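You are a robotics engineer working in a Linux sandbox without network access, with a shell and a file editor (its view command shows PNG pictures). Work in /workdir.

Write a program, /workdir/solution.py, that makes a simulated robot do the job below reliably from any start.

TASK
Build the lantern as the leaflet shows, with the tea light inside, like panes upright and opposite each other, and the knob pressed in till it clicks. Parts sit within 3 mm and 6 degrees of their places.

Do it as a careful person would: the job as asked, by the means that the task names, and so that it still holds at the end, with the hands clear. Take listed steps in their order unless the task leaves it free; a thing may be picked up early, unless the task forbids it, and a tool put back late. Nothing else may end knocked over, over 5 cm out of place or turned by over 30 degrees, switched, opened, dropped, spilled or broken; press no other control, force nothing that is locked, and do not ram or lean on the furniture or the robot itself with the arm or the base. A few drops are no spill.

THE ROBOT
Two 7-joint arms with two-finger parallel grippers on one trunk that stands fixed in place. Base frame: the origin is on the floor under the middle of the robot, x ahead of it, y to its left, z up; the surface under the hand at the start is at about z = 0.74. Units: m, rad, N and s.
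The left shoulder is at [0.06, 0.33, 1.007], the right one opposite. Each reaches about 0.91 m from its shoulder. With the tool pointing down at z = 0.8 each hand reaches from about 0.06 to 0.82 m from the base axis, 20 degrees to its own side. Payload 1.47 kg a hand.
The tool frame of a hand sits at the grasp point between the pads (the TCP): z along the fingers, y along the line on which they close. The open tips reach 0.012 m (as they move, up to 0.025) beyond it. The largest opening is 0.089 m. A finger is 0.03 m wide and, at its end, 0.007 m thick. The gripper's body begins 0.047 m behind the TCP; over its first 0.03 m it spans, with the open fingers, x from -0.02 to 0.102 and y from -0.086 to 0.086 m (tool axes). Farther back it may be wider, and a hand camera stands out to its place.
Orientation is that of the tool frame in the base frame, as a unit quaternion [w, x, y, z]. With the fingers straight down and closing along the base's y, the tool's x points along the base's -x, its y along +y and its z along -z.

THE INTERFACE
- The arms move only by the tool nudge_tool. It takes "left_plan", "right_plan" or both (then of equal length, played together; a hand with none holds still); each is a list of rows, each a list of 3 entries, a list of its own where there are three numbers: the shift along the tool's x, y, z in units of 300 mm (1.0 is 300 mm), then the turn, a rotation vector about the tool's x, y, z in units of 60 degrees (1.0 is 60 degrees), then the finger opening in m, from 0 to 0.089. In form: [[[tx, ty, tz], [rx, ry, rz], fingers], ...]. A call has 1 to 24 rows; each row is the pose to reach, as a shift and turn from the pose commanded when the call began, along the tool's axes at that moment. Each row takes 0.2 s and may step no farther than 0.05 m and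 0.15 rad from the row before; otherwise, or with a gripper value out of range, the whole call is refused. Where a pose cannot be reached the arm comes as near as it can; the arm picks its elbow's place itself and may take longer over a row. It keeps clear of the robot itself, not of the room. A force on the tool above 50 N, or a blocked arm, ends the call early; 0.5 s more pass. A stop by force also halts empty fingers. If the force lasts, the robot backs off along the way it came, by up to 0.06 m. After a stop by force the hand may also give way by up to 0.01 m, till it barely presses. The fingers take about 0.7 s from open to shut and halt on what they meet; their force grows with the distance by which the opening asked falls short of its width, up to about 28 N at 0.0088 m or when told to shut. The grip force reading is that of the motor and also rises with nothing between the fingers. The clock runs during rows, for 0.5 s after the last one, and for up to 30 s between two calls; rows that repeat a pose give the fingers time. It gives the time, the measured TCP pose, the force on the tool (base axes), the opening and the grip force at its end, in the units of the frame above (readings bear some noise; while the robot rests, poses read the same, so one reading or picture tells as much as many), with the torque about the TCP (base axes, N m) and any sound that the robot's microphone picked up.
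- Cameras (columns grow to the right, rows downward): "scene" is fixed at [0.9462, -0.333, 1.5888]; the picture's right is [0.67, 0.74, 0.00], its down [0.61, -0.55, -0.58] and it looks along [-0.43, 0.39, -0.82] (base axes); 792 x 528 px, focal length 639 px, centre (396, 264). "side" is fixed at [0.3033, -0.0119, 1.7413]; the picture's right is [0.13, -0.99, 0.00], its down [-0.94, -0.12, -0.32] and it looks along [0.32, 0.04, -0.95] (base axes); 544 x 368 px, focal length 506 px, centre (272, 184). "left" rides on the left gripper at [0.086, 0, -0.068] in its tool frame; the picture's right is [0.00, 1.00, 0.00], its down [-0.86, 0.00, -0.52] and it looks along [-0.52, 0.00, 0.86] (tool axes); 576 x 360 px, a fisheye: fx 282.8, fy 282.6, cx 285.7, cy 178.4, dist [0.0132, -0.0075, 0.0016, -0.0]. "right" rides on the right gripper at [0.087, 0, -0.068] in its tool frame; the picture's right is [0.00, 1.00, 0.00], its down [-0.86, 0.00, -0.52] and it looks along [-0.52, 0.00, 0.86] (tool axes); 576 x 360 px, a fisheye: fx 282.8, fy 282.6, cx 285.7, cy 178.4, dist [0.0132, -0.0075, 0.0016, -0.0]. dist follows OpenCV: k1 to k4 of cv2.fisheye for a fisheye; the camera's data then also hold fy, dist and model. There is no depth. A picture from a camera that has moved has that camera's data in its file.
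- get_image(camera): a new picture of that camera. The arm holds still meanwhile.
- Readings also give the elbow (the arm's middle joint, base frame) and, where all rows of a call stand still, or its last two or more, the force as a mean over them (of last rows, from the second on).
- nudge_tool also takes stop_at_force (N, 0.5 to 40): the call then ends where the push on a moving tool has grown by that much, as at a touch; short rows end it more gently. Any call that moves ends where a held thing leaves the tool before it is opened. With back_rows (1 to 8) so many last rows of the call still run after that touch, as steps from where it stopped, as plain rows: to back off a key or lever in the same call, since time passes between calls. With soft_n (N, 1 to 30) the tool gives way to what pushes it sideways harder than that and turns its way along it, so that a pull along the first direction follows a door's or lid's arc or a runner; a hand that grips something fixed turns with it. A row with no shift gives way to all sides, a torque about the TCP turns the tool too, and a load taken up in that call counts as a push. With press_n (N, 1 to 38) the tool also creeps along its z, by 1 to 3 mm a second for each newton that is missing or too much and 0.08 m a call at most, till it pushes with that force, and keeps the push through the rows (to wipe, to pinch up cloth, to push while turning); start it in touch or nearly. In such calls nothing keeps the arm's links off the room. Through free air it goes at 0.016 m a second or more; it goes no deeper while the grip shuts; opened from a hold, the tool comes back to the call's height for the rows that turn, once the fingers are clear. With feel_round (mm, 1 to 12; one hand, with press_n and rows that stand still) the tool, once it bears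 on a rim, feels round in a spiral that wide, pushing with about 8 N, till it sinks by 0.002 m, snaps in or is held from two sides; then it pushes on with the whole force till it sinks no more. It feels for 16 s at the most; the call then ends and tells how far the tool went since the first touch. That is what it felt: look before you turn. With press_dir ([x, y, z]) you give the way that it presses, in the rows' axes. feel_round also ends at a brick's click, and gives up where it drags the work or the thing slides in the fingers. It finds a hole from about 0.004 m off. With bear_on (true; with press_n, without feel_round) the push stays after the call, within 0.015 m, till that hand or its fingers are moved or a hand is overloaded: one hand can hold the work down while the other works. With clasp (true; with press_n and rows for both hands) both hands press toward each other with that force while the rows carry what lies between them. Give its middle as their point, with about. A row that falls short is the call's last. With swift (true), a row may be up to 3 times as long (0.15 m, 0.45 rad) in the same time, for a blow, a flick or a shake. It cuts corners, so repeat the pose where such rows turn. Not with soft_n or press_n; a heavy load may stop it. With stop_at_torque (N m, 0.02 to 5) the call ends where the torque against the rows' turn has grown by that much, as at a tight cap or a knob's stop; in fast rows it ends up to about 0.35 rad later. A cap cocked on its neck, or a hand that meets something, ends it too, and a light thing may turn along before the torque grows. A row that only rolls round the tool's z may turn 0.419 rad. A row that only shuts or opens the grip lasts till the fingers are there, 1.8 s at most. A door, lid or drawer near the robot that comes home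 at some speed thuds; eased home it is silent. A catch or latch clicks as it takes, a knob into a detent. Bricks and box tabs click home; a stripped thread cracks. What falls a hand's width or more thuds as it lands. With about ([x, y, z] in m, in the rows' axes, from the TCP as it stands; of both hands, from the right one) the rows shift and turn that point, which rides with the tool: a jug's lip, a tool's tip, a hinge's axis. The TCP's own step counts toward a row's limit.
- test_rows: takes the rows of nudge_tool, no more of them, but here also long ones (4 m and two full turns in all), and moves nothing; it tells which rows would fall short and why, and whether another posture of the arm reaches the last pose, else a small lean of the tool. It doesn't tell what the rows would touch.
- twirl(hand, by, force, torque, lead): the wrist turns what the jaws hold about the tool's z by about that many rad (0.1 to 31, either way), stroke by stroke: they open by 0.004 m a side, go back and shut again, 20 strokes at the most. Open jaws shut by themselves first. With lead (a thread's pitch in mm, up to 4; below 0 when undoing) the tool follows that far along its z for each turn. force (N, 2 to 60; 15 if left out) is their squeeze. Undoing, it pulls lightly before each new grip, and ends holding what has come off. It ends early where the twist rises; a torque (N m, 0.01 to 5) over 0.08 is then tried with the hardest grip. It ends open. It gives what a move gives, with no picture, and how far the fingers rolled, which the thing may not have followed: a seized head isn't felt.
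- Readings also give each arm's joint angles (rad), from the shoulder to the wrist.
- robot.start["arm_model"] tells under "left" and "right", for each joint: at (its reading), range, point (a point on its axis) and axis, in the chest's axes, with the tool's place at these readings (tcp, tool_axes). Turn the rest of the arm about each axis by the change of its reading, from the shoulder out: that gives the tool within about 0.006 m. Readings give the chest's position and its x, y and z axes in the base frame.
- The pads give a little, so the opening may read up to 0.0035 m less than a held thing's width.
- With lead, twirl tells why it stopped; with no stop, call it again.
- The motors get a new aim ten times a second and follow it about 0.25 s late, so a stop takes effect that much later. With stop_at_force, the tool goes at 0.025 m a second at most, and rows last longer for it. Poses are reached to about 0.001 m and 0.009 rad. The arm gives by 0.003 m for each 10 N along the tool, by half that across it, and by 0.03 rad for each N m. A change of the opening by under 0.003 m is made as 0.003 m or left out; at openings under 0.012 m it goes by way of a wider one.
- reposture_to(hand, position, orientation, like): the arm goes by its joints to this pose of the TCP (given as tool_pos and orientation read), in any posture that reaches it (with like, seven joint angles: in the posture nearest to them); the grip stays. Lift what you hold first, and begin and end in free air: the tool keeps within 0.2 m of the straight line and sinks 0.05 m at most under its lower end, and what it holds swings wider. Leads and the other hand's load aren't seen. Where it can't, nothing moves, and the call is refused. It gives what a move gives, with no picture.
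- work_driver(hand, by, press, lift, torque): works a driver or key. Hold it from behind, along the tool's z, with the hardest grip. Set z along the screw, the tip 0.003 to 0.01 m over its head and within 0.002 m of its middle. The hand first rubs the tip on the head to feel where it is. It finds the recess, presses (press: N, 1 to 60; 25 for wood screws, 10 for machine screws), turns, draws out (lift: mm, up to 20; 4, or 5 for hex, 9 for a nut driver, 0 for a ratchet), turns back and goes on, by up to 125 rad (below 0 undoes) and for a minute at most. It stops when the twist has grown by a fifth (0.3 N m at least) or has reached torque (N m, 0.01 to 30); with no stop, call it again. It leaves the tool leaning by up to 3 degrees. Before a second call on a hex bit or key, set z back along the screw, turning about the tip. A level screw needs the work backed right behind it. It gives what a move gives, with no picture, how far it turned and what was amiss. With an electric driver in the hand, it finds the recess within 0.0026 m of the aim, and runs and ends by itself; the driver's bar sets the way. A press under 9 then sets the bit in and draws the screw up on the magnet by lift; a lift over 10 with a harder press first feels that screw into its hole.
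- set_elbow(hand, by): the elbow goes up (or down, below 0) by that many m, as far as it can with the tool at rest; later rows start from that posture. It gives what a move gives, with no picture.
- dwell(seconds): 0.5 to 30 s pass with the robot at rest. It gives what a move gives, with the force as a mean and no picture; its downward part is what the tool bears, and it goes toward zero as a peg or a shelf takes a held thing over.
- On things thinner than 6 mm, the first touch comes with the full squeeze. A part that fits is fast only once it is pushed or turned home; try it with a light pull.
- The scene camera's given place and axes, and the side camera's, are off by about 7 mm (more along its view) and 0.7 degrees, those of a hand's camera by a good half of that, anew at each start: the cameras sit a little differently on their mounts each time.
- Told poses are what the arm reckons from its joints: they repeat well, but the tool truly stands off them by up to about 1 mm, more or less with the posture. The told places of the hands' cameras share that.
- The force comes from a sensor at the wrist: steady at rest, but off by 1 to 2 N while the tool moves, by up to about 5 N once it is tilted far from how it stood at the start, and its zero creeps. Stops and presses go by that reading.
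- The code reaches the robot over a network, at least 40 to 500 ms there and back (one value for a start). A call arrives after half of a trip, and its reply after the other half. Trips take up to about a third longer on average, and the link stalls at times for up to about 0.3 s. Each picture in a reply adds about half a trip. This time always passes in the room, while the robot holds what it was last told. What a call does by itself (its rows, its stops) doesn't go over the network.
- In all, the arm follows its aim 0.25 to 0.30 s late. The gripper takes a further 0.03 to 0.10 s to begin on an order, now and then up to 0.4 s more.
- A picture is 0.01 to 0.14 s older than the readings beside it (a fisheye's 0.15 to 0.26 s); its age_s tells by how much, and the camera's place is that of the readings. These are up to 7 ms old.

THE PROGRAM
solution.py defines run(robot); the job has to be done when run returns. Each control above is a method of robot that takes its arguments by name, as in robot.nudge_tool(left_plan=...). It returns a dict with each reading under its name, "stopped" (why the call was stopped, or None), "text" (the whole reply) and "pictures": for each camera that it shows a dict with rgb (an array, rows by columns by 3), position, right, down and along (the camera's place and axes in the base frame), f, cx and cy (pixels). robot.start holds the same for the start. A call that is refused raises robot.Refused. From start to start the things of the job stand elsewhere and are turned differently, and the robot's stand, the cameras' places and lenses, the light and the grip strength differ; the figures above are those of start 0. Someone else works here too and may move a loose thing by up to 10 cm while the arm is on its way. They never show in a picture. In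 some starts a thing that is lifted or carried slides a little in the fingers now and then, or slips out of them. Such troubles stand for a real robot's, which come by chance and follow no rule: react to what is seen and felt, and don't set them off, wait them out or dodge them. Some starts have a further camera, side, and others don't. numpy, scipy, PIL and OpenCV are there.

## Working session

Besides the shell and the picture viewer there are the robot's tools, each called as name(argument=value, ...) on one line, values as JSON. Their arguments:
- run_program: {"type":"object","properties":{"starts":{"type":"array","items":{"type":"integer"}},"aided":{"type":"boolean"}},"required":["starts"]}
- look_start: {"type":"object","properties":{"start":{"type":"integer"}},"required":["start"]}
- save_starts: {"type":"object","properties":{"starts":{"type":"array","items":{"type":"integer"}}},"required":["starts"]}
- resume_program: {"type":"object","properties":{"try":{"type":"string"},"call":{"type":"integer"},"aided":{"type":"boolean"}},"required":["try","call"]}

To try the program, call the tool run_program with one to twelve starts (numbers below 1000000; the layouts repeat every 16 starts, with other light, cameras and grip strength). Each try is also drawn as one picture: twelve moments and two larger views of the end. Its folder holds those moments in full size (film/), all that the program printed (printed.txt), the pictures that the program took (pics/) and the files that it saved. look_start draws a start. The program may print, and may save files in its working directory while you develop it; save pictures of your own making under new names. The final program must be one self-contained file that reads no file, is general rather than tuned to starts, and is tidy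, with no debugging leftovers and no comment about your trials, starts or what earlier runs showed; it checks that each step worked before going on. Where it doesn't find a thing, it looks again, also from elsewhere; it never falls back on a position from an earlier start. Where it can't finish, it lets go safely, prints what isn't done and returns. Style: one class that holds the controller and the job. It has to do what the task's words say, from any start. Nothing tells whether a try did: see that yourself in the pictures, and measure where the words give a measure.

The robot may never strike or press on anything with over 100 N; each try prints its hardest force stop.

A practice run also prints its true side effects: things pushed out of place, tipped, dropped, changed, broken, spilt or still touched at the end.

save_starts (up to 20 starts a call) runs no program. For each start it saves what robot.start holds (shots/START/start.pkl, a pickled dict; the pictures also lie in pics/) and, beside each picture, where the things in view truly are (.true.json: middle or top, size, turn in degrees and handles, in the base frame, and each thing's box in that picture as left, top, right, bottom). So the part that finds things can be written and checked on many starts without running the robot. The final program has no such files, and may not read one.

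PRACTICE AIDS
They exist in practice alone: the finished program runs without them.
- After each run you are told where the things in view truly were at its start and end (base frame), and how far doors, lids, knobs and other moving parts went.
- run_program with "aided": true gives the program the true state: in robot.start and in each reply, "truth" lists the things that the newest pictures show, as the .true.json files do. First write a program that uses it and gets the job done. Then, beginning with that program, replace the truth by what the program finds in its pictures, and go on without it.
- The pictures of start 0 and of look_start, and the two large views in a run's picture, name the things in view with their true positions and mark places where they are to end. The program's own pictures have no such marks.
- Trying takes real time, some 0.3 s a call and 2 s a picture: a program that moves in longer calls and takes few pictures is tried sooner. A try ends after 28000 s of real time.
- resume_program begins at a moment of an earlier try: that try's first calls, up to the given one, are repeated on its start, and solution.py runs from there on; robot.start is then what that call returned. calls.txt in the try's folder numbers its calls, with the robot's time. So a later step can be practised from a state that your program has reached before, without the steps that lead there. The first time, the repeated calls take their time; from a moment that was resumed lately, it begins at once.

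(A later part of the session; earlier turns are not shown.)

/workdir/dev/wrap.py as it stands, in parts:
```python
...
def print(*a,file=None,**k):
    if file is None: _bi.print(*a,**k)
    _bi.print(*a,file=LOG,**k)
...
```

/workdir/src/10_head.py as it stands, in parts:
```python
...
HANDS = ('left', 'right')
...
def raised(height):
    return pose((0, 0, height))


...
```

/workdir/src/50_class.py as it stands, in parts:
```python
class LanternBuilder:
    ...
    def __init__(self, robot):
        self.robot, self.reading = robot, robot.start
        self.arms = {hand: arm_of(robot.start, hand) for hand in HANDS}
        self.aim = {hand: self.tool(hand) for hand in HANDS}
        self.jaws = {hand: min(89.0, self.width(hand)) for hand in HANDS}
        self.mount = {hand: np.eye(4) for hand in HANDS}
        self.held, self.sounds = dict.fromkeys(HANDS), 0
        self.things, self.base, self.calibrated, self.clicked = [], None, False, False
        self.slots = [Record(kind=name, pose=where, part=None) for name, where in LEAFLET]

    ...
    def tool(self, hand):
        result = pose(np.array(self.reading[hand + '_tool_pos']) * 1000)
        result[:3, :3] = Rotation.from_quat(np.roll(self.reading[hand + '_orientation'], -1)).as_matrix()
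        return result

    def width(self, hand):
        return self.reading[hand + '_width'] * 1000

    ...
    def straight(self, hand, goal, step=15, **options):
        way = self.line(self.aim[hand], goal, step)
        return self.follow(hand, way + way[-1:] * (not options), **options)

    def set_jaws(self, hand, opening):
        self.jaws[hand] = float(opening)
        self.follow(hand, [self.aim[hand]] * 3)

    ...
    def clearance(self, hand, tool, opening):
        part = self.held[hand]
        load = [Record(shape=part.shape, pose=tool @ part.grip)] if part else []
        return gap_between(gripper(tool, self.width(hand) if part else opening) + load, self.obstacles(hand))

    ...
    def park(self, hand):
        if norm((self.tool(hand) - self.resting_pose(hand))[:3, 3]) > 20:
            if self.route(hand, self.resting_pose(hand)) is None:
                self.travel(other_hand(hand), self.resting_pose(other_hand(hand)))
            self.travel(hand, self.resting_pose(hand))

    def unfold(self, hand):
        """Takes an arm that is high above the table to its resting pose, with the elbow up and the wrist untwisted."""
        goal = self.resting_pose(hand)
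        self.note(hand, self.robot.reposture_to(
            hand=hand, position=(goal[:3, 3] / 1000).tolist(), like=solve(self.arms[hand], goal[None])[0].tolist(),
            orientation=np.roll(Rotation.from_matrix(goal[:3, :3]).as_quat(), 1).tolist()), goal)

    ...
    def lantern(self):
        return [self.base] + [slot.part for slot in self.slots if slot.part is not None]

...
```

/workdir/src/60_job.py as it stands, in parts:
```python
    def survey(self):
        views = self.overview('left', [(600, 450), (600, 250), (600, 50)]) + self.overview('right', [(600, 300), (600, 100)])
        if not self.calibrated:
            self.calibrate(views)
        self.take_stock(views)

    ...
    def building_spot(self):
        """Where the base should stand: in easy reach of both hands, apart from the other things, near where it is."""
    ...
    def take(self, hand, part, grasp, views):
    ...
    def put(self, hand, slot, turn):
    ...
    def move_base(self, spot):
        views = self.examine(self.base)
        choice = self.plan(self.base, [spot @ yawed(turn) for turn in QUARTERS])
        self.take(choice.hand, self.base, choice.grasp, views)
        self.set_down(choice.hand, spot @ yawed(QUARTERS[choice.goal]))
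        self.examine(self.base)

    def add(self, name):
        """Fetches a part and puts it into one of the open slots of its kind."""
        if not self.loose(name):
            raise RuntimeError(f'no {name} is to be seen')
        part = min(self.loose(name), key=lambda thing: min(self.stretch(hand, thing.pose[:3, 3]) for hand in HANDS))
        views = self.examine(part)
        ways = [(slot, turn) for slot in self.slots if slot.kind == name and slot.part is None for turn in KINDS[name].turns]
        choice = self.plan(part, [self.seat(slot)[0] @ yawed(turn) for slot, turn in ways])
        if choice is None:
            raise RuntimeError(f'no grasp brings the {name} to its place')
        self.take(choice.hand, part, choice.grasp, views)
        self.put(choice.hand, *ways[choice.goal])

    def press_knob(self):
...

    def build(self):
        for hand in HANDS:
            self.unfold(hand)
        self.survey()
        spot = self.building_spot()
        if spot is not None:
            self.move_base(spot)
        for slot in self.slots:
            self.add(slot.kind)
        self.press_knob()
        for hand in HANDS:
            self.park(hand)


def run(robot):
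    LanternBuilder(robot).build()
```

```bash
cd /workdir && cat build.sh dev/wrap.py dev/lg.sh dev/pics.py dev/replay.py dev/t_common.py; ls runs; ls dev
```

```text
#!/bin/bash
# build.sh [experiment.py] : dev build with logging; build.sh final : clean build
cd /workdir
if [ "$1" = final ]; then cat src/[0-9]*.py > solution.py; else cat src/[0-9]*.py $1 dev/wrap.py > solution.py; fi
python -c "import ast;ast.parse(open('solution.py').read())"

# ---------------- dev wrapper
import pickle as _pk, time as _tm, builtins as _bi, traceback as _tb
LOG=open('log.txt','w',buffering=1)
np.set_printoptions(precision=2,suppress=True,linewidth=220)
_T=[]
_NM={'base':'lantern base','post':'grooved post','tea light':'battery tea light','red pane':'red star pane','green pane':'green tree pane','frame':'top frame','roof':'lantern roof','knob':'brass knob'}
def _err(t):
    mid=moved(t.pose,t.shape.middle); c=[x for x in _T if x['name']==_NM.get(t.kind,t.kind)]
    if not c: return ''
    x=min(c,key=lambda x:norm(np.array(x['centre'])*1000-mid)); yaw=np.degrees(np.arctan2(t.pose[1,0],t.pose[0,0])); per=360 if t.kind=='post' else 90
    return f" ERR {mid-np.array(x['centre'])*1000} yaw {(yaw-x['yaw']+per/2)%per-per/2:.1f} tilt {np.degrees(np.arccos(min(1,t.pose[2,2]))):.1f}/{x.get('tilt')}"
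class _Rec:
    def __init__(s,r): s._r=r; s.start=r.start; s.Refused=r.Refused; s.n=0; s.f=open('calls.pkl','wb'); s.t=r.start['t']; s._dump(('start',{},r.start))
    def _dump(s,x): _pk.dump(x,s.f); s.f.flush()
    def __getattr__(s,name):
        fn=getattr(s._r,name)
        def call(**kw):
            s.n+=1
            try: r=fn(**kw)
            except s.Refused as e:
                s._dump((name,kw,str(e))); print(f'#{s.n} {name} REFUSED {e}',file=LOG); raise
            s._dump((name,kw,r)); s.t=r.get('t',s.t)
            if name=='get_image' and r.get('truth'): _T[:]=r['truth']
            h=kw.get('hand') or kw.get('camera') or ('left' if 'left_plan' in kw else 'right')
            if name=='get_image': print(f'#{s.n} pic {h}',file=LOG)
            else:
                ex=[l for l in r['text'].split('\n') if not l.startswith(('left_','right_','t:','chest','stopped','left joints allow','right joints allow'))]
                print(f"#{s.n} t={s.t} {name} {h} n={len(kw.get(h+'_plan',[]))} {({k:v for k,v in kw.items() if k not in('left_plan','right_plan','hand','position','orientation','like')})} p={np.array(r[h+'_tool_pos'])*1000} w={r[h+'_width']*1000:.1f} F={r[h+'_wrist_force']} {str(r['stopped'])[:90] if r['stopped'] else ''} {ex if ex else ''}",file=LOG)
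            return r
        return call
_fit=fit
_FITS=open('fits.pkl','wb'); _REC=[]
def fit(group,scenery,views,spread,*a,**k):
    before=[t.pose.copy() for t in group]; vp=[v.pose.copy() for v in views]
    p=group[0].pose.copy(); q=_fit(group,scenery,views,spread,*a,**k); d=group[0].pose
    _pk.dump(dict(kinds=[t.kind for t in group],before=before,after=[t.pose.copy() for t in group],views=[(v.n,p) for v,p in zip(views,vp)],scenery=[(t.kind,t.pose.copy()) for t in scenery if not any(t is g for g in group)],spread=spread,a=a,k=k,q=q,n=_REC[0].n),_FITS); _FITS.flush()
    if spread[0]>2e-3: print(f"      fit {group[0].kind}{'+' if len(group)>1 else ''} v={len(views)} q={q:.2f} at {d[:3,3]} moved {(d-p)[:3,3]} turned {turn_of(d@inv(p))}"+_err(group[0]),file=LOG)
    return q
def print(*a,file=None,**k):
    if file is None: _bi.print(*a,**k)
    _bi.print(*a,file=LOG,**k)
def _trace(name):
    f=getattr(LanternBuilder,name,None)
    if f is None: return
    def g(self,*a,**k):
        t=_tm.process_time(); print(f"> {name} {[getattr(x,'kind',x) for x in a if isinstance(x,(str,Record)) and not hasattr(x,'tool')]}",file=LOG)
        r=f(self,*a,**k)
        print(f"< {name} {_tm.process_time()-t:.1f}s {r if isinstance(r,(float,bool,np.floating)) else (r.hand,round(r.cost),r.goal,round(float(lean_of(a[0].pose@r.grasp.tool)))) if name=='plan' and r else [(t.kind,t.pose[:3,3].round().tolist()) for t in self.things] if name=='take_stock' else ''}",file=LOG); return r
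    setattr(LanternBuilder,name,g)
for _n in 'take put plan survey calibrate take_stock press_knob hand_over examine move_base add set_down'.split(): _trace(_n)
_look=LanternBuilder.look
def _lk(self,hand):
    v=_look(self,hand); v.n=_REC[0].n; return v
LanternBuilder.look=_lk
_run=run
def run(robot):
    t=_tm.time(); r=_Rec(robot); _REC.append(r); _run(r); print('real',round(_tm.time()-t),'cpu',round(_tm.process_time()))
def _snap(name):
    f=getattr(LanternBuilder,name,None)
    if f is None: return
    def g(self,*a,**k):
        n=_REC[0].n; _pk.dump({k_:v for k_,v in vars(self).items() if k_!='robot'},open(f'state_{n}.pkl','wb')); print(f'= state {n}',file=LOG)
        return f(self,*a,**k)
    setattr(LanternBuilder,name,g)
for _n in ('add','press_knob'): _snap(_n)
def _resumed(robot,run_,n):
    b=LanternBuilder.__new__(LanternBuilder); b.__dict__.update(_pk.load(open(f'/workdir/runs/{run_}/state_{n}.pkl','rb'))); b.robot=robot; robot.n=n; _B.append(b)
    for t in b.things: t.shape=SHAPES[t.kind]
    return b
_init=LanternBuilder.__init__; _B=[]
def _ini(self,robot): _init(self,robot); _B.append(self)
LanternBuilder.__init__=_ini
_run2=run
def run(robot):
    try: _run2(robot)
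    except Exception as e:
        print('CRASH',repr(e),[f'{f.name}:{f.lineno}' for f in _tb.extract_tb(e.__traceback__) if f.name not in('g','run')])
    finally:
        if _B: _pk.dump({k_:v for k_,v in vars(_B[-1]).items() if k_!='robot'},open('state_end.pkl','wb'))
#!/bin/bash
# lg.sh run from-pattern [n]: condensed log
awk -v pat="$2" '$0~pat{f=1} f' /workdir/runs/$1/log.txt | grep -v "^< \(add\|take\|put\|examine\)\|^> \(plan\|examine\)" | sed -e 's/nudge_tool //; s/ {} / /; s/stopped in row \([0-9]*\).*by as much as.*/STOP\1/; s/  */ /g; s/\[ /[/g; s/ \]/]/g' | cut -c1-${4:-170} | head -${3:-80}
from replay import *
# pics.py run cols scale n[:x0,y0,x1,y1] ...
C=calls('runs/'+sys.argv[1]); ims=[]
for a in sys.argv[4:]:
    n,_,c=a.partition(':'); i=list(C[int(n)][2]['pictures'].values())[0]['rgb'][:,:,::-1]
    if c: x0,y0,x1,y1=map(int,c.split(',')); i=i[y0:y1,x0:x1]
    i=cv2.resize((255*(i/255.)**0.7).astype(np.uint8),None,fx=float(sys.argv[3]),fy=float(sys.argv[3]),interpolation=cv2.INTER_CUBIC); cv2.putText(i,n,(4,14),0,0.5,(255,255,0),1); ims.append(i)
mont(ims,int(sys.argv[2]))
from t_common import *
def calls(d):
    out=[]
    with open(d+'/calls.pkl','rb') as f:
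        while True:
            try: out.append(pickle.load(f))
            except EOFError: return out
class Fake:
    Refused=ValueError
    def __init__(s,start): s.start=start
    def get_image(s,camera): return s.pic
def views_of(d,mount=None,only=None):
    C=calls(d); fk=Fake(C[0][2]); b=LanternBuilder(fk); V={}
    if mount: b.mount=mount
    for n,(name,kw,r) in enumerate(C):
        if isinstance(r,str): continue
        if name=='get_image':
            if only is not None and n not in only: continue
            fk.pic=r; v=b.look(kw['camera']); v.rgb=r['pictures'][kw['camera']]['rgb']; v.n=n; v.truth=r.get('truth'); v.tool=b.tool(kw['camera']); V[n]=v
        elif 'left_tool_pos' in r: b.reading=r
    return b,V
def truth_of(s):
    import json
    T=[]
    for f in glob.glob(f'/workdir/shots/{s%16}/pics/*.true.json'):
        j=json.load(open(f)); T+= j if isinstance(j,list) else j.get('things',j.get('truth'))
    return from_truth(T)
def calibrated(d,only=None):
    C=calls(d); N=[n for n,c in enumerate(C) if c[0]=='get_image'][:20]
    fx=d+'/mount.pkl'
    if not os.path.exists(fx):
        b,V=views_of(d,only=N[10:]); T=from_truth([t for v in V.values() for t in v.truth or []]) or truth_of(int(d.split('start')[-1])); base=[t for t in T if t.kind=='base'][0]; m={}
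        for h in HANDS:
            m[h]=np.eye(4); fit([base],[],[v for v in V.values() if v.hand==h],(8,8,0.3,0.1,0.1,4),(14,9,5,3,2,2),mount=m[h])
        pickle.dump(m,open(fx,'wb'))
    return views_of(d,pickle.load(open(fx,'rb')),only)
def fits_of(d):
    out=[]
    with open(d+'/fits.pkl','rb') as f:
        while True:
            try: out.append(pickle.load(f))
            except EOFError: return out
def scene_of(d,F,V=None):
    V=V or views_of(d,only=[n for n,_ in F['views']])[1]; vs=[]
    for n,p in F['views']: v=Record(**vars(V[n])); v.pose=p; vs.append(v)
    mk=lambda k,p:Record(kind=k,shape=SHAPES[k],pose=p)
    return [mk(k,p) for k,p in zip(F['kinds'],F['before'])],[mk(k,p) for k,p in F['scenery']],vs
def fitpic(v,group,scenery,sc=4,r=300,cls=False):
    im=cv2.resize(classpic(v) if cls else (255*(v.rgb[:,:,::-1]/255.)**0.7).astype(np.uint8),None,fx=sc,fy=sc,interpolation=cv2.INTER_CUBIC)
    for t in group:
        P,N,Cc=expected_edges(v,t,group+scenery)
        if len(P)<2: continue
        px=project(v,P); off,lk,_=trace_edges(v,px,N,Cc,4)
        for u,n,o,l in zip(px,N,off,lk):
            f=lambda x:tuple(np.round((x+0.5)*sc-0.5).astype(int).tolist())
            if l>0.3: cv2.line(im,f(u),f(u+o*n),(0,255,255),1)
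            cv2.circle(im,f(u),2,(255,255,0) if l>0.3 else (255,0,255),-1)
    c=project(v,moved(group[0].pose,group[0].shape.middle))*sc
    return cv2.getRectSubPix(im,(2*r,2*r),tuple(map(float,c)))
def state_of(d,n='end'):
    b=LanternBuilder.__new__(LanternBuilder); b.__dict__.update(pickle.load(open(f'/workdir/runs/{d}/state_{n}.pkl','rb')))
    for t in b.things: t.shape=SHAPES[t.kind]
    return b
import sys,pickle,glob,time,os
import numpy as np, cv2
np.set_printoptions(precision=2,suppress=True,linewidth=220)
def loadsrc(g,upto='99'):
    exec(compile(''.join(open(f).read() for f in sorted(glob.glob('/workdir/src/[0-9]*.py')) if os.path.basename(f)[:2]<=upto),'core','exec'),g)
loadsrc(globals(),os.environ.get('UPTO','99'))
NAMES={'lantern base':'base','grooved post':'post','battery tea light':'tea light','red star pane':'red pane','green tree pane':'green pane','top frame':'frame','lantern roof':'roof','brass knob':'knob','frame rest':'frame rest','post block':'post block','pane block':'pane block'}
def from_truth(T):
    out=[]
    for t in T:
        k=NAMES.get(t['name'])
        if not k: continue
        f=SHAPES[k]; c=np.array(t['centre'])*1000
        P=yawed(t['yaw'],c)
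        if k=='knob': P=P@pose(turn=(0,t['tilt'],0))
        P=P@pose(-f.middle)
        if any(o.kind==k and norm(o.pose[:3,3]-P[:3,3])<8 for o in out): continue
        out.append(Record(kind=k,shape=f,pose=P,t=t))
    return out
def rawview(f,h=None):
    r=pickle.load(open(f,'rb')); h,pic=list(r['pictures'].items())[0]
    told=np.eye(4); told[:3,:3]=Rotation.from_matrix(np.column_stack([pic['right'],pic['down'],pic['along']])).as_matrix(); told[:3,3]=np.array(pic['position'])*1000
    fx=os.path.dirname(f)+f'/fix_{h}.npy'; x=np.load(fx) if os.path.exists(fx) else np.zeros(6)
    return Record(told=told,pose=told@pose(x[:3]*1000,np.degrees(x[3:])),focal=np.array([pic['f'],pic['fy']]),centre=np.array([pic['cx'],pic['cy']]),lens=np.r_[np.array(pic['dist'])[::-1],1],rgb=pic['rgb'],r=r,hand=h)
def overlay(v,things,sc=3,crop=None,rgb=None):
    im=(255*((v.rgb if rgb is None else rgb)[:,:,::-1]/255.)**0.7).astype(np.uint8); im=cv2.resize(im,None,fx=sc,fy=sc,interpolation=cv2.INTER_CUBIC)
    for t in things:
        P=moved(t.pose,t.shape.edges[:,:3]); d=P-v.pose[:3,3]; dep,_=cast(things,v.pose[:3,3],unit(d))
        for u in project(v,P[dep>norm(d,axis=1)-0.5]):
            if abs(u).max()<2000: cv2.circle(im,tuple(np.round((u+0.5)*sc-0.5).astype(int).tolist()),1,(255,255,0),-1)
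    if crop is not None:
        c=(project(v,np.array(crop[0],float))*sc).astype(int); r=crop[1]
        im=cv2.getRectSubPix(im,(2*r,2*r),tuple(map(float,c)))
    return im
def mont(ims,cols,out='/workdir/view/a.png'):
    H=max(i.shape[0] for i in ims);W=max(i.shape[1] for i in ims); rows=(len(ims)+cols-1)//cols
    o=np.zeros((rows*H,cols*W,3),np.uint8)
    for k,i in enumerate(ims): o[(k//cols)*H:(k//cols)*H+i.shape[0],(k%cols)*W:(k%cols)*W+i.shape[1]]=i
    cv2.imwrite(out,o)
def fullview(f,nofix=False):
    v=rawview(f); st=v.r['state']; h=v.hand
    if nofix: v.pose=v.told.copy()
    q=st[h+'_orientation']; tool=pose(np.array(st[h+'_tool_pos'])*1000); tool[:3,:3]=Rotation.from_quat(q,scalar_first=True).as_matrix()
    v.tool=tool; v.rig=gripper(tool,st[h+'_width']*1000,False); read_colours(v,v.rgb); return v
PAL=np.array([(80,200,255),(20,60,140),(0,0,255),(0,200,0),(255,255,255),(0,255,255),(90,90,90),(120,0,120)],float)
def classpic(v):
    B=v.belief.copy(); B[...,PLAIN]-=B[...,WHITE]; im=np.clip(B@PAL,0,255).astype(np.uint8); im[v.hidden]=im[v.hidden]//2+np.array([100,30,0],np.uint8); return im
def alltruth(d):
    T0=pickle.load(open(d+'truth.pkl','rb'))
    for f in glob.glob(d+'s[lr]*.pkl')+glob.glob(d+'c[lr]*.pkl'): T0+=pickle.load(open(f,'rb')).get('truth',[])
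    return from_truth(T0)
002_start0
003_start0
004_start0
005_start1
006_start16
006_start17
006_start18
006_start19
006_start20
006_start21
006_start22
006_start23
007_start2
008_start3
009_start3
010_start3
011_start10
011_start3
012_start10
012_start3
013_start36
013_start37
013_start38
013_start39
013_start40
013_start41
013_start43
013_start44
013_start45
013_start46
013_start47
013_start48
014_start37
014_start48
015_start37
015_start48
016_start37
016_start48
bench.py
cal0.py
cal1.py
collect1.py
colours.pkl
exp_survey.py
fix0_left.npy
head0.py
kin0.py
kin1.py
lg.sh
lib0.py
m1.py
meas0.py
mont.py
pics.py
pm.py
pm2.py
replay.py
summ.py
t1.py
t2.py
t3.py
t4.py
t5.py
t6.py
t7.py
t8.py
t_common.py
vis0.py
wrap.py
```

View /workdir/start0/pics/000_scene.png

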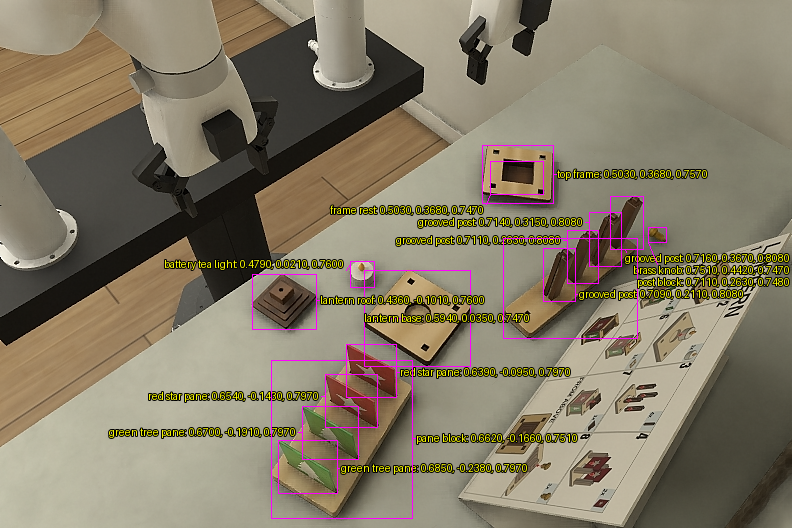

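```bash
cd /workdir && for r in 015_start37 015_start48 016_start37 016_start48; do echo == $r; cat runs/$r/printed.txt | tail -22 | cut -c1-160 | tr '\n' '|'; echo; done; dev/lg.sh 016_start37 "> add..'red" 70 190
```

```text
== 015_start37
== 015_start48
  File "solution.py", line 1262, in g|    return f(self,*a,**k)|  File "solution.py", line 1246, in g|    r=f(self,*a,**k)|  File "solution.py", line 1166, in add|    self.put(choice.hand, *ways[choice.goal])|    ~~~~~~~~^^^^^^^^^^^^^^^^^^^^^^^^^^^^^^^^^|  File "solution.py", line 1246, in g|    r=f(self,*a,**k)|  File "solution.py", line 1114, in put|    self.watch(hand)|    ~~~~~~~~~~^^^^^^|  File "solution.py", line 1072, in watch|    self.travel(helper, *self.vantages(helper, part.pose[:3, 3], 235, (-16, -26, -36), subject=part,|    ~~~~~~~~~~~^^^^^^^^^^^^^^^^^^^^^^^^^^^^^^^^^^^^^^^^^^^^^^^^^^^^^^^^^^^^^^^^^^^^^^^^^^^^^^^^^^^^^|                                       drop=KINDS[part.kind].depth + 14,|                                       ^^^^^^^^^^^^^^^^^^^^^^^^^^^^^^^^^|                                       across=np.cross(self.tool(hand)[:3, 1], (0, 0, 1))))|                                       ^^^^^^^^^^^^^^^^^^^^^^^^^^^^^^^^^^^^^^^^^^^^^^^^^^^^|  File "solution.py", line 756, in travel|    raise RuntimeError(f'the {hand} hand has no clear way')|RuntimeError: the right hand has no clear way|
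== 016_start37
height 0.3|placed tea light 0.87 [-0.4 -0.3 -1.5]|grooves 90 1.12|CRASH RuntimeError('the right hand has no clear way') ['build:1190', 'add:1165', 'put:1113', 'watch:1071', 'travel:756']|
== 016_start48
CRASH RuntimeError('the tea light slipped out of the fingers') ['build:1190', 'add:1165', 'put:1112', 'travel:757', 'follow:678', 'note:667']|
```

```bash
cd /workdir && python - <<'E'
import re
p='src/60_job.py'; s=open(p).read()
a=s.index("    def build(self):"); b=s.index("def run(robot):")
s=s[:a]+'''    def withdraw(self):
        """Opens the empty hands, backs them off and parks them."""
        for hand in HANDS:
            if self.held[hand] is None:
                if self.clearance(hand, self.tool(hand), self.width(hand)) < 12:
                    self.set_jaws(hand, min(89, self.width(hand) + 8))
                    self.straight(hand, self.aim[hand] @ raised(-45), 8)
                self.park(hand)

    def advance(self):
        """Does the next thing that is needed. Returns whether the lantern is finished."""
        holder = next((hand for hand in HANDS if self.held[hand]), None)
        empty = next((slot for slot in self.slots if slot.part is None), None)
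        if holder:
            self.put(holder, *self.errand)
        elif self.stale:
            self.withdraw()
            self.survey()
            self.stale = False
        elif len(self.lantern()) == 1 and not self.settled:
            self.settled = True
            spot = self.building_spot()
            if spot is not None:
                self.move_base(spot)
        elif empty:
            self.add(empty.kind)
        elif not self.clicked:
            self.press_knob()
        else:
            self.withdraw()
            return True
        return False

    def build(self):
        for hand in HANDS:
            self.unfold(hand)
        for _ in range(6):
            try:
                while not self.advance():
                    pass
                return
            except (RuntimeError, self.robot.Refused) as trouble:
                print(trouble)
                self.stale = True


'''+s[b:]
s=s.replace('''        self.take(choice.hand, part, choice.grasp, views)
        self.put(choice.hand, *ways[choice.goal])
''','''        self.errand = ways[choice.goal]
        self.take(choice.hand, part, choice.grasp, views)
''')
open(p,'w').write(s)
p='src/50_class.py'; s=open(p).read()
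s=s.replace('''        self.slots = [Record(''','''        self.stale, self.settled, self.errand = True, False, None
        self.slots = [Record(''')
open(p,'w').write(s)
E
./build.sh && echo ok
```

```text
ok
```

run_program(starts=[37,48], aided=true)

```text
start 37: the program ran to its end; ended at 1376 s after 791 calls; force stops 0; side effects: lantern knob is still touched; picture: runs/017_start37/film.png
truly, at the start (base frame, m): lantern base middle [0.52, 0.033, 0.747], turned -7.0 degrees; grooved post middle [0.759, 0.376, 0.808], turned 81.0 degrees; grooved post middle [0.75, 0.325, 0.808], turned 171.0 degrees; grooved post middle [0.742, 0.274, 0.808], turned 81.0 degrees; grooved post middle [0.734, 0.223, 0.808], turned 171.0 degrees; battery tea light middle [0.475, 0.181, 0.76], turned -84.0 degrees; red star pane middle [0.605, -0.161, 0.797], turned -6.0 degrees; green tree pane middle [0.595, -0.26, 0.797], turned -6.0 degrees; red star pane middle [0.6, -0.211, 0.797], turned -6.0 degrees; green tree pane middle [0.59, -0.31, 0.797], turned -6.0 degrees; top frame middle [0.593, 0.239, 0.757], turned -89.0 degrees; lantern roof middle [0.681, -0.023, 0.76], turned -178.0 degrees; brass knob middle [0.658, 0.064, 0.747], turned -128.0 degrees; pane block middle [0.598, -0.234, 0.751], turned -96.0 degrees; frame rest middle [0.593, 0.239, 0.747], turned -89.0 degrees; post block middle [0.742, 0.274, 0.748], turned -99.0 degrees
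truly, at the end (base frame, m): lantern base middle [0.52, 0.031, 0.747], turned -7.0 degrees; grooved post middle [0.473, -0.006, 0.806], turned -7.0 degrees; grooved post middle [0.483, 0.078, 0.806], turned -97.0 degrees; grooved post middle [0.556, -0.016, 0.806], turned 83.0 degrees; grooved post middle [0.567, 0.067, 0.806], turned 173.0 degrees; battery tea light middle [0.52, 0.031, 0.765], turned -114.0 degrees; red star pane middle [0.561, 0.025, 0.806], turned 83.0 degrees; green tree pane middle [0.526, 0.072, 0.806], turned -7.0 degrees; red star pane middle [0.479, 0.036, 0.806], turned 83.0 degrees; green tree pane middle [0.515, -0.011, 0.806], turned -7.0 degrees; top frame middle [0.52, 0.03, 0.862], turned -97.0 degrees; lantern roof middle [0.519, 0.031, 0.88], turned 172.0 degrees; brass knob middle [0.519, 0.032, 0.92], turned 156.0 degrees; frame rest middle [0.593, 0.239, 0.747], turned -89.0 degrees; pane block middle [0.598, -0.234, 0.751], turned -96.0 degrees; post block middle [0.742, 0.274, 0.748], turned -99.0 degrees
height 7.6
height -3.7
placed tea light 0.82 [ 0.5 -0.4 -1.9]
grooves 90 2.0
height 0.6
placed post 0.94 [-0.  -0.2  1.3]
grooves 0 0.94
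height 0.4
placed post 0.87 [ 0.  -0.2  0.9]
grooves 90 1.0
height 5.9
height 6.3
height 6.6
height 0.1
placed post 0.92 [-0.7 -0.1  1. ]
grooves 0 0.89
height 1.0
placed post 0.87 [-0.3 -0.3  0.9]
height -0.3
placed red pane 0.6 [0.5 0.8 1. ]
height -0.7
placed red pane 0.48 [ 3.3 -0.7  0.2]
height -1.0
placed green pane 0.56 [ 0.3 -0.   0.4]
height -0.3
placed green pane 0.83 [-0.5 -0.4  1.2]
height 2.9
placed frame 0.75 [-0.5 -0.3  1.7]
height 1.6
placed roof 0.97 [ 0.1 -0.8  1.7]
height 7.1
height 7.2
height 6.7
height 6.8
height 6.9
height 6.4
height 6.6
height 7.0
height 7.7
height 6.6
the knob does not go in
height 6.7
height 7.2
height 7.8
height 7.3
height 7.4
height 7.8
height 7.3
height 7.2
height 7.4
height 7.5
the knob does not go in
height 7.3
height 7.2
height 7.7
height 8.0
height 8.1
height 7.1
height 7.5
height 7.3
height 6.8
height 8.3
the knob does not go in
height 7.4
height 7.3
height 9.3
height 7.2
height 8.0
height 7.7
height 7.7
height 7.8
height 7.3
height 7.7
the knob does not go in
height 7.9
height 7.6
height 7.3
height 7.6
height 7.5
height 8.1
height 7.3
height 8.1
height 7.6
height 8.1
the knob does not go in
height 7.3
height 7.3
height 7.6
height 7.4
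height 7.2
height 7.0
height 7.0
height 7.5
height 7.2
height 6.3
the knob does not go in
real 2174 cpu 125

start 48: the program ran to its end; ended at 790 s after 374 calls; force stops 0; side effects: none; picture: runs/017_start48/film.png
truly, at the start (base frame, m): lantern base middle [0.594, 0.035, 0.747], turned 102.0 degrees; grooved post middle [0.716, 0.367, 0.808], turned 87.0 degrees; grooved post middle [0.714, 0.315, 0.808], turned 177.0 degrees; grooved post middle [0.712, 0.263, 0.808], turned 87.0 degrees; grooved post middle [0.709, 0.211, 0.808], turned 177.0 degrees; battery tea light middle [0.479, 0.021, 0.76], turned -19.0 degrees; red star pane middle [0.639, -0.096, 0.797], turned 17.0 degrees; green tree pane middle [0.669, -0.191, 0.797], turned 17.0 degrees; red star pane middle [0.654, -0.143, 0.797], turned 17.0 degrees; green tree pane middle [0.684, -0.239, 0.797], turned 17.0 degrees; top frame middle [0.503, 0.368, 0.757], turned -52.0 degrees; lantern roof middle [0.436, -0.101, 0.76], turned 102.0 degrees; brass knob middle [0.752, 0.442, 0.747], turned 65.0 degrees; pane block middle [0.661, -0.166, 0.751], turned -73.0 degrees; frame rest middle [0.503, 0.368, 0.747], turned -52.0 degrees
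truly, at the end (base frame, m): lantern base middle [0.595, 0.037, 0.747], turned 101.0 degrees; grooved post middle [0.563, -0.013, 0.806], turned 12.0 degrees; grooved post middle [0.628, 0.086, 0.806], turned -168.0 degrees; grooved post middle [0.645, 0.004, 0.806], turned 101.0 degrees; grooved post middle [0.546, 0.07, 0.806], turned -79.0 degrees; battery tea light middle [0.595, 0.038, 0.765], turned 5.0 degrees; red star pane middle [0.587, 0.078, 0.806], turned 12.0 degrees; green tree pane middle [0.554, 0.028, 0.806], turned 102.0 degrees; red star pane middle [0.604, -0.004, 0.806], turned 11.0 degrees; green tree pane middle [0.637, 0.045, 0.806], turned 101.0 degrees; top frame middle [0.596, 0.036, 0.863], turned -78.0 degrees; lantern roof middle [0.597, 0.036, 0.88], turned 102.0 degrees; brass knob middle [0.597, 0.036, 0.909], turned 72.0 degrees; frame rest middle [0.503, 0.368, 0.747], turned -52.0 degrees
height 1.4
placed tea light 0.78 [ 0.4  0.6 -1.7]
grooves 90 1.0
height 0.7
placed post 0.85 [-0.4 -0.2  0.9]
grooves 0 1.0
height 0.9
placed post 0.89 [-0.5  0.   1.3]
grooves 90 1.0
height 7.9
height 1.0
placed post 0.93 [-0.5 -0.5  1.7]
grooves 90 1.56
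height 1.0
placed post 0.88 [-0.1 -0.   1.3]
height -0.2
placed red pane 0.64 [ 0.2 -1.7 -0.1]
height -0.8
placed red pane 0.61 [-1.9  0.3  0.5]
height -0.3
placed green pane 0.89 [0.2 1.1 1.2]
height -0.3
placed green pane 0.88 [-1.4 -0.3  1.6]
height 2.5
placed frame 0.83 [ 0.2 -1.   1.2]
height 0.5
placed roof 0.97 [ 0.6 -1.7  1.7]
height 6.1
height 4.3
placed knob 0.74 [-0.1 -1.7  5.2]
real 783 cpu 70
```

View /workdir/runs/017_start48/film.png

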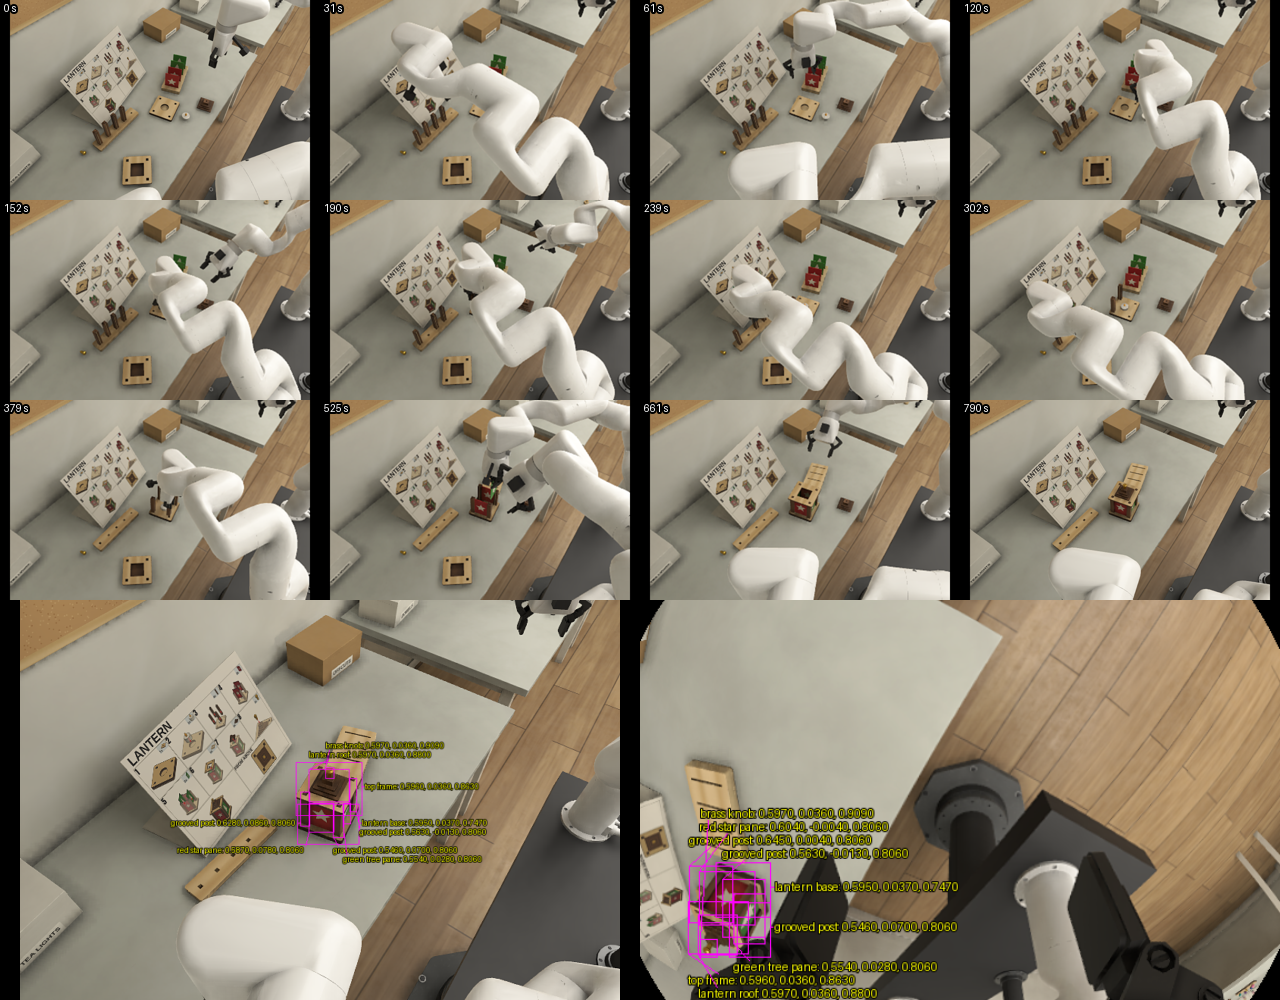

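```bash
cd /workdir && dev/lg.sh 017_start48 "> add..'knob" 90 230
```

```text
> add ['knob']
#334 t=710.9 right n=18 p=[370.1 -540.3 1059.4] w=88.5 F=[0.4, -0.1, -0.3] 
#335 t=715.2 left n=17 p=[739.3 426.7 851.4] w=88.8 F=[0.5, -0.1, 0.2] 
#336 pic left
#337 t=719.4 left n=16 p=[724.4 452.5 849.2] w=88.8 F=[-0.2, -0.1, 0.5] 
#338 pic left
 fit knob v=2 q=0.87 at [760.59 443.72 745.21] moved [0.32 -0.64 -0.92] turned [-1.19 -1.06 -1.9] ERR [-0.17 0.32 -0.28] yaw 35.0 tilt 80.3/79
< plan 1.2s ('left', 129, np.int64(15), 10)
> take ['left', 'knob']
#339 t=722.6 left n=6 p=[731. 439.9 807.8] w=32.5 F=[0.3, -0.3, 0.5] 
#340 pic left
 fit knob v=1 q=0.71 at [760.92 443.37 745.04] moved [0.33 -0.35 -0.16] turned [-0.03 -0.02 -0.5] ERR [0.15 0.05 -0.45] yaw 34.7 tilt 80.3/79
 fit knob v=3 q=0.86 at [760.68 443.7 745.17] moved [0.08 -0.02 -0.04] turned [-0.09 -0.09 0.03] ERR [-0.09 0.3 -0.34] yaw 35.7 tilt 80.4/79
#341 t=723.7 left n=2 p=[732.6 439.8 797.3] w=32.5 F=[-0.3, -0.1, 0.0] 
#342 t=726.3 left n=10 {'stop_at_force': 5} p=[738.4 440.3 767.9] w=32.5 F=[0.2, 0.0, 0.4] 
#343 t=727.7 left n=3 p=[738.4 440.1 767.7] w=17.1 F=[0.2, -0.1, 0.3] 
#344 t=729.6 left n=7 p=[738.6 440.1 797.9] w=17.1 F=[0.3, 0.0, -0.1] 
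> put ['left', 'knob']
#345 t=735.4 left n=24 p=[602.5 53.2 943.6] w=17.1 F=[-0.7, 0.3, -0.5] 
#346 t=736.2 left n=1 p=[603.2 52.4 943.9] w=17.1 F=[-0.9, 0.2, -0.3] 
#347 t=740.8 right n=19 p=[617.4 -100.3 1052.6] w=88.5 F=[0.7, -0.4, 0.1] 
#348 pic left
#349 pic right
 fit base+ v=1 q=0.66 at [594.07 36.98 738.14] moved [0.5 -1.71 -1.86] turned [-0.03 -0.23 0.13] ERR [0.04 -0.02 -1.83] yaw -0.1 tilt 0.2/0
 fit base+ v=1 q=0.85 at [595.42 40.45 737.77] moved [1.35 3.47 -0.37] turned [0.31 -0.08 0.02] ERR [1.38 3.41 -2.2] yaw -0.1 tilt 0.4/0
 fit roof v=2 q=0.79 at [594.51 35.37 864.77] moved [0.04 -0.1 -0.04] turned [-0.11 0.46 -0.02] ERR [-0.45 -1.62 -1.21] yaw 0.4 tilt 0.2/0
 fit knob v=2 q=0.39 at [592.46 36.18 917.65] moved [-0.61 -1.05 -0.11] turned [-0.38 0.13 0.01] ERR [-1.57 -1.74 -0.35] yaw -15.8 tilt 0.5/2
#350 t=743.1 left n=4 p=[605.2 51.8 932.8] w=17.1 F=[-1.2, 0.4, 0.7] 
#351 t=745.2 left n=12 {'stop_at_force': 8} p=[605.4 51.7 929.4] w=17.1 F=[-0.8, 0.7, 0.4] STOP8
height 6.1
#352 t=746.2 left n=2 p=[604.8 51.6 935.] w=17.1 F=[-0.7, 0.3, -1.1] 
#353 pic left
#354 pic right
 fit base+ v=1 q=0.49 at [594.71 36.58 739.01] moved [0.64 -0.4 -0.99] turned [-0.17 -0.32 0.1] ERR [0.67 -0.4 -0.97] yaw -0.0 tilt 0.4/0
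 fit base+ v=1 q=0.69 at [595.91 40. 738.16] moved [1.2 3.43 -0.85] turned [0.43 -0.1 -0.3] ERR [1.86 2.97 -1.82] yaw -0.3 tilt 0.5/0
 fit roof v=2 q=0.33 at [594.2 35.12 865.61] moved [-0.77 -0.16 -0.02] turned [-0.35 0.06 0.11] ERR [-0.77 -1.75 -5.36] yaw -0.4 tilt 0.6/0
 fit knob v=2 q=0.30 at [594.74 36.19 907.57] moved [0.66 1. -1.26] turned [-1.38 1.15 0.] ERR [-0.11 -0.53 -1.43] yaw -15.7 tilt 2.0/2
#355 t=748.0 left n=2 p=[603.7 50.7 935.] w=17.1 F=[-0.8, 0.4, -1.2] 
#356 t=749.3 left n=4 p=[604.1 49.9 935.3] w=17.1 F=[-0.8, 0.3, -0.9] 
#357 t=750.7 left n=4 p=[603.6 49.9 935.1] w=17.1 F=[-0.6, 0.3, -1.1] 
#358 t=753.2 left n=12 {'stop_at_force': 8} p=[603.9 49.8 930.4] w=17.1 F=[-0.5, 0.5, 0.6] STOP10
height 4.3
#359 t=754.5 left n=3 p=[603.9 49.8 930.4] w=27.2 F=[-0.5, 0.2, 0.0] 
#360 t=756.3 left n=6 p=[623.4 81.1 945.1] w=27.2 F=[-0.3, 0.1, 0.1] 
#361 pic left
#362 pic right
 fit base+ v=1 q=0.75 at [594.41 37.16 738.24] moved [-0.3 0.58 -1.76] turned [-0.08 -0.24 0.03] ERR [0.38 0.17 -1.73] yaw -0.0 tilt 0.3/0
 fit base+ v=1 q=0.84 at [595.51 40.35 737.78] moved [1.1 3.19 -0.46] turned [0.36 -0.05 -0.07] ERR [1.47 3.32 -2.19] yaw -0.1 tilt 0.4/0
 fit knob v=2 q=0.75 at [593.93 35.75 902.49] moved [-0.28 -0.03 5.25] turned [0.19 -0.81 0.07] ERR [-1.24 -0.27 -1.51] yaw 29.7 tilt 1.1/1
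placed knob 0.74 [-0.1 -1.7 5.2]
= state 362
> press_knob []
#363 t=761.7 right n=18 p=[369.2 -539. 1059.9] w=88.5 F=[0.6, 0.0, 0.0] 
#364 t=766.3 left n=19 p=[592.5 35.2 962.9] w=0.0 F=[0.0, 0.1, 0.2] 
#365 t=769.0 left n=13 {'stop_at_force': 3} p=[593. 35.5 952.4] w=0.0 F=[-0.3, 0.2, 0.6] STOP11
#366 t=771.1 left n=8 {'press_n': 10} p=[593.7 35.4 952.1] w=0.0 F=[-0.9, 0.7, 9.5] 
#367 t=773.3 left n=8 {'press_n': 18} p=[594.9 35. 948.5] w=0.0 F=[-2.8, 1.5, 18.2] ['heard: snap']
#368 t=775.5 left n=8 {'press_n': 26} p=[595.9 34.8 948.5] w=0.0 F=[-3.6, 1.8, 25.9] 
#369 t=777.6 left n=8 {'press_n': 33} p=[596.6 34.7 948.3] w=0.0 F=[-4.1, 1.9, 32.4] 
#370 t=779.8 left n=8 {'press_n': 38} p=[597.7 33.9 948.4] w=0.0 F=[-4.5, 2.9, 37.4] 
#371 t=781.7 left n=7 p=[593.8 35.3 958.7] w=0.0 F=[0.2, -0.2, 0.2] 
< press_knob 0.6s 
#372 t=783.1 left n=3 p=[593.8 35.2 958.7] w=8.1 F=[-0.1, -0.1, 0.1] 
#373 t=785.1 left n=7 p=[593.6 35.2 1004.3] w=8.1 F=[0.1, 0.2, 0.3] 
#374 t=789.8 left n=20 p=[370.6 539.6 1059.4] w=8.1 F=[0.1, 0.0, 0.4] 
real 783 cpu 70
```

```bash
cd /workdir && dev/lg.sh 017_start37 "> add..'knob" 75 200
```

```text
> add ['knob']
#363 t=814.8 right n=21 p=[368.7 -539.8 1061.5] w=35.5 F=[0.2, -0.3, 0.0] 
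#364 t=820.6 left n=23 p=[654.2 62.9 852.4] w=88.5 F=[0.5, -1.1, -0.3] 
#365 pic left
#366 t=827.1 left n=24 p=[646.3 60. 926.7] w=88.5 F=[0.2, -1.1, -0.3] 
#367 t=829.0 left n=6 p=[645.5 59.6 895.3] w=88.5 F=[0.3, -1.0, -0.2] 
#368 pic left
 fit knob v=2 q=0.83 at [652.61 56.85 746.61] moved [-0.56 -0.56 0.54] turned [-1.51 1.26 0.23] ERR [0.02 -0.06 0.83] yaw -20.7 tilt 82.2/79
< plan 1.2s ('left', 70, np.int64(16), 4)
> take ['left', 'knob']
#369 t=837.0 left n=24 p=[648.2 183.3 826.1] w=32.5 F=[0.6, -1.1, -0.5] 
#370 t=840.5 left n=14 p=[663.6 75.8 808.] w=32.5 F=[0.3, -0.9, -0.1] 
#371 pic left
 fit knob v=1 q=0.80 at [652.53 57.14 746.48] moved [-0.08 0.29 -0.13] turned [0.15 -0.1 -0.12] ERR [-0.05 0.22 0.73] yaw -20.3 tilt 82.0/79
 fit knob v=3 q=0.84 at [652.59 56.88 746.35] moved [-0.02 0.03 -0.26] turned [0.04 0.02 0.49] ERR [-0.06 0.02 0.57] yaw -19.9 tilt 82.2/79
#372 t=841.9 left n=2 p=[662.7 74.8 799.1] w=32.5 F=[-0.1, -1.2, -0.2] 
#373 t=844.8 left n=11 {'stop_at_force': 5} p=[663.2 73.5 768.6] w=32.5 F=[0.4, -1.1, -0.2] 
#374 t=846.3 left n=3 p=[663.2 73.5 768.7] w=18.0 F=[0.6, -1.1, -0.2] 
#375 t=848.4 left n=7 p=[663.3 73. 798.5] w=18.0 F=[0.2, -1.0, -0.3] 
> put ['left', 'knob']
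#376 t=854.7 left n=24 p=[510.5 39.8 983.2] w=18.0 F=[-0.4, 1.0, -2.0] 
#377 t=856.4 left n=5 p=[504.2 44.9 942.1] w=18.0 F=[-0.3, 0.8, -2.2] 
#378 t=861.0 right n=18 p=[540. -78.4 1076.5] w=88.7 F=[0.0, -0.2, 0.3] 
#379 pic left
#380 pic right
 fit base+ v=1 q=0.81 at [515.55 35.01 739.42] moved [-3.2 1.91 -0.58] turned [-0.06 0.03 -0.21] ERR [-2.45 3.01 -0.56] yaw -0.7 tilt 0.1/0
 fit base+ v=1 q=0.77 at [518.19 32.83 739.07] moved [2.64 -2.18 -0.34] turned [0.03 0.12 0.36] ERR [0.21 0.83 -0.9] yaw -0.3 tilt 0.2/0
 fit roof v=2 q=0.91 at [516.77 35.15 866.12] moved [0.33 0.05 0.01] turned [-0.09 -0.44 -0.16] ERR [-3.29 2.13 0.14] yaw -0.2 tilt 0.2/0
 fit knob v=2 q=0.73 at [519.8 32.39 921.79] moved [0.17 -0.48 2.03] turned [-1.99 -3.95 -0.12] ERR [-2.81 2.7 -0.24] yaw -4.8 tilt 4.3/4
#381 t=863.7 left n=4 p=[502.5 46.6 929.5] w=18.0 F=[-0.5, 0.8, -2.1] 
#382 t=865.7 left n=12 {'stop_at_force': 8} p=[502.5 46.4 927.4] w=18.0 F=[-0.5, 0.8, -1.4] STOP7
height 7.1
#383 t=866.8 left n=2 p=[502.5 46.5 931.9] w=18.0 F=[-0.3, 0.5, -2.1] 
#384 pic left
#385 pic right
 fit base+ v=1 q=0.89 at [516.26 34.82 738.24] moved [0.71 -0.19 -1.76] turned [0.06 0.07 0.12] ERR [-1.73 2.81 -1.73] yaw -0.5 tilt 0.1/0
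 fit base+ v=1 q=0.76 at [518.24 33.03 738.74] moved [1.98 -1.79 0.49] turned [-0.05 0.06 0.14] ERR [0.25 1.03 -1.24] yaw -0.4 tilt 0.1/0
 fit roof v=2 q=0.88 at [517.76 34.7 864.96] moved [0.21 0.01 0.01] turned [-0.11 -0.19 -0.28] ERR [-2.33 1.67 -1.02] yaw -0.4 tilt 0.4/0
 fit knob v=2 q=0.76 at [517.65 34.14 908.72] moved [0.83 -0.84 -1.28] turned [0.32 -0.42 -0.11] ERR [-2.43 2.1 -1.28] yaw -4.3 tilt 0.6/1
#386 t=869.3 left n=2 p=[502.4 46.4 929.7] w=18.0 F=[-0.6, 0.8, -1.7] 
#387 t=870.8 left n=4 p=[502.5 47.6 929.2] w=18.0 F=[-0.5, 0.0, -1.1] 
#388 t=872.3 left n=4 p=[502.7 47.5 929.8] w=18.0 F=[-0.4, 0.7, -2.0] 
#389 t=874.2 left n=12 {'stop_at_force': 8} p=[503.5 47.4 927.6] w=18.0 F=[-0.5, 0.5, -1.1] STOP7
height 7.2
#390 t=875.3 left n=2 p=[503.1 47.5 931.8] w=18.0 F=[-0.1, 0.7, -2.2] 
#391 pic left
#392 pic right
 fit base+ v=1 q=0.86 at [516.43 35.33 738.11] moved [0.17 0.52 -1.89] turned [0.04 0.07 -0.02] ERR [-1.56 3.33 -1.86] yaw -0.6 tilt 0.1/0
 fit base+ v=1 q=0.75 at [518.32 32.54 739.62] moved [1.89 -2.8 1.51] turned [-0.28 0.1 0.16] ERR [0.34 0.57 -0.35] yaw -0.4 tilt 0.3/0
 fit roof v=2 q=0.82 at [518.06 35.34 864.8] moved [0.11 0.08 -0.03] turned [-0.2 -0.01 0.21] ERR [-2.04 1.36 -1.17] yaw -0.2 tilt 0.4/0
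 fit knob v=2 q=0.77 at [518.21 35.12 908.19] moved [0.24 0. -0.27] turned [-0.05 -0.09 0.04] ERR [-1.77 1.1 -0.81] yaw -4.2 tilt 0.2/0
#393 t=877.8 left n=2 p=[501.5 48. 929.8] w=18.0 F=[-0.2, 0.5, -1.9] 
#394 t=879.3 left n=4 p=[502.3 47. 929.7] w=18.0 F=[-0.7, 0.9, -1.7] 
#395 t=881.5 left n=12 {'stop_at_force': 8} p=[502.9 46.7 927.3] w=18.0 F=[-0.9, 0.5, -1.4] STOP8
height 6.7
#396 t=882.6 left n=2 p=[502.9 46.7 932.6] w=18.0 F=[-0.6, 0.5, -2.2] 
#397 pic left
#398 pic right
 fit base+ v=1 q=0.88 at [516.16 35.4 738.3] moved [-0.27 0.06 -1.7] turned [0.02 0.03 -0.25] ERR [-1.83 3.39 -1.67] yaw -0.8 tilt 0.0/0
 fit base+ v=1 q=0.78 at [518.56 32.9 739.] moved [2.4 -2.5 0.69] turned [-0.18 -0.08 0.21] ERR [0.55 0.91 -0.98] yaw -0.6 tilt 0.2/0
 fit roof v=2 q=0.88 at [517.64 35.12 865.06] moved [-0.08 -0.31 0.07] turned [0.07 0.13 -0.63] ERR [-2.44 2.13 -0.91] yaw -0.0 tilt 0.3/0
 fit knob v=2 q=0.78 at [517.67 34.62 909.27] moved [-0.23 0.33 0.33] turned [-0.04 -0.41 0.01] ERR [-2.33 1.63 -0.73] yaw -4.1 tilt 0.0/1
#399 t=885.0 left n=2 p=[503. 48. 929.6] w=18.0 F=[-0.6, 0.4, -1.2] 
#400 t=886.5 left n=4 p=[502.8 48.2 929.5] w=18.0 F=[-0.5, 0.5, -1.8] 
#401 t=888.0 left n=4 p=[504.5 48.3 929.6] w=18.0 F=[-0.3, 0.2, -1.7] 
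#402 t=889.5 left n=4 p=[503.4 47.4 929.7] w=18.0 F=[-0.3, 0.6, -1.9] 
#403 t=891.0 left n=4 p=[503.5 49.2 929.9] w=18.0 F=[-0.7, 0.5, -1.9] 
#404 t=892.5 left n=4 p=[503.7 47.3 929.6] w=18.0 F=[-0.9, 0.3, -1.4] 
#405 t=894.7 left n=12 {'stop_at_force': 8} p=[502.9 47.6 927.3] w=18.0 F=[-0.4, 0.3, -1.0] STOP8
height 6.8
#406 t=895.8 left n=2 p=[503.1 47.6 932.] w=18.0 F=[-0.4, 0.4, -2.3] 
#407 pic left
#408 pic right
 fit base+ v=1 q=0.89 at [516.7 34.66 738.46] moved [0.53 -0.74 -1.54] turned [0.02 0.04 0.37] ERR [-1.3 2.66 -1.51] yaw -0.4 tilt 0.0/0
 fit base+ v=1 q=0.76 at [518.31 32.45 739.28] moved [1.61 -2.21 0.82] turned [-0.14 0.01 0.04] ERR [0.32 0.47 -0.69] yaw -0.4 tilt 0.1/0
```

```bash
cd /workdir && python dev/pics.py 017_start37 2 3 384:180,60,400,260 385:180,80,400,280 379:180,60,400,260 380:180,80,400,280
```

```text
(no output)
```

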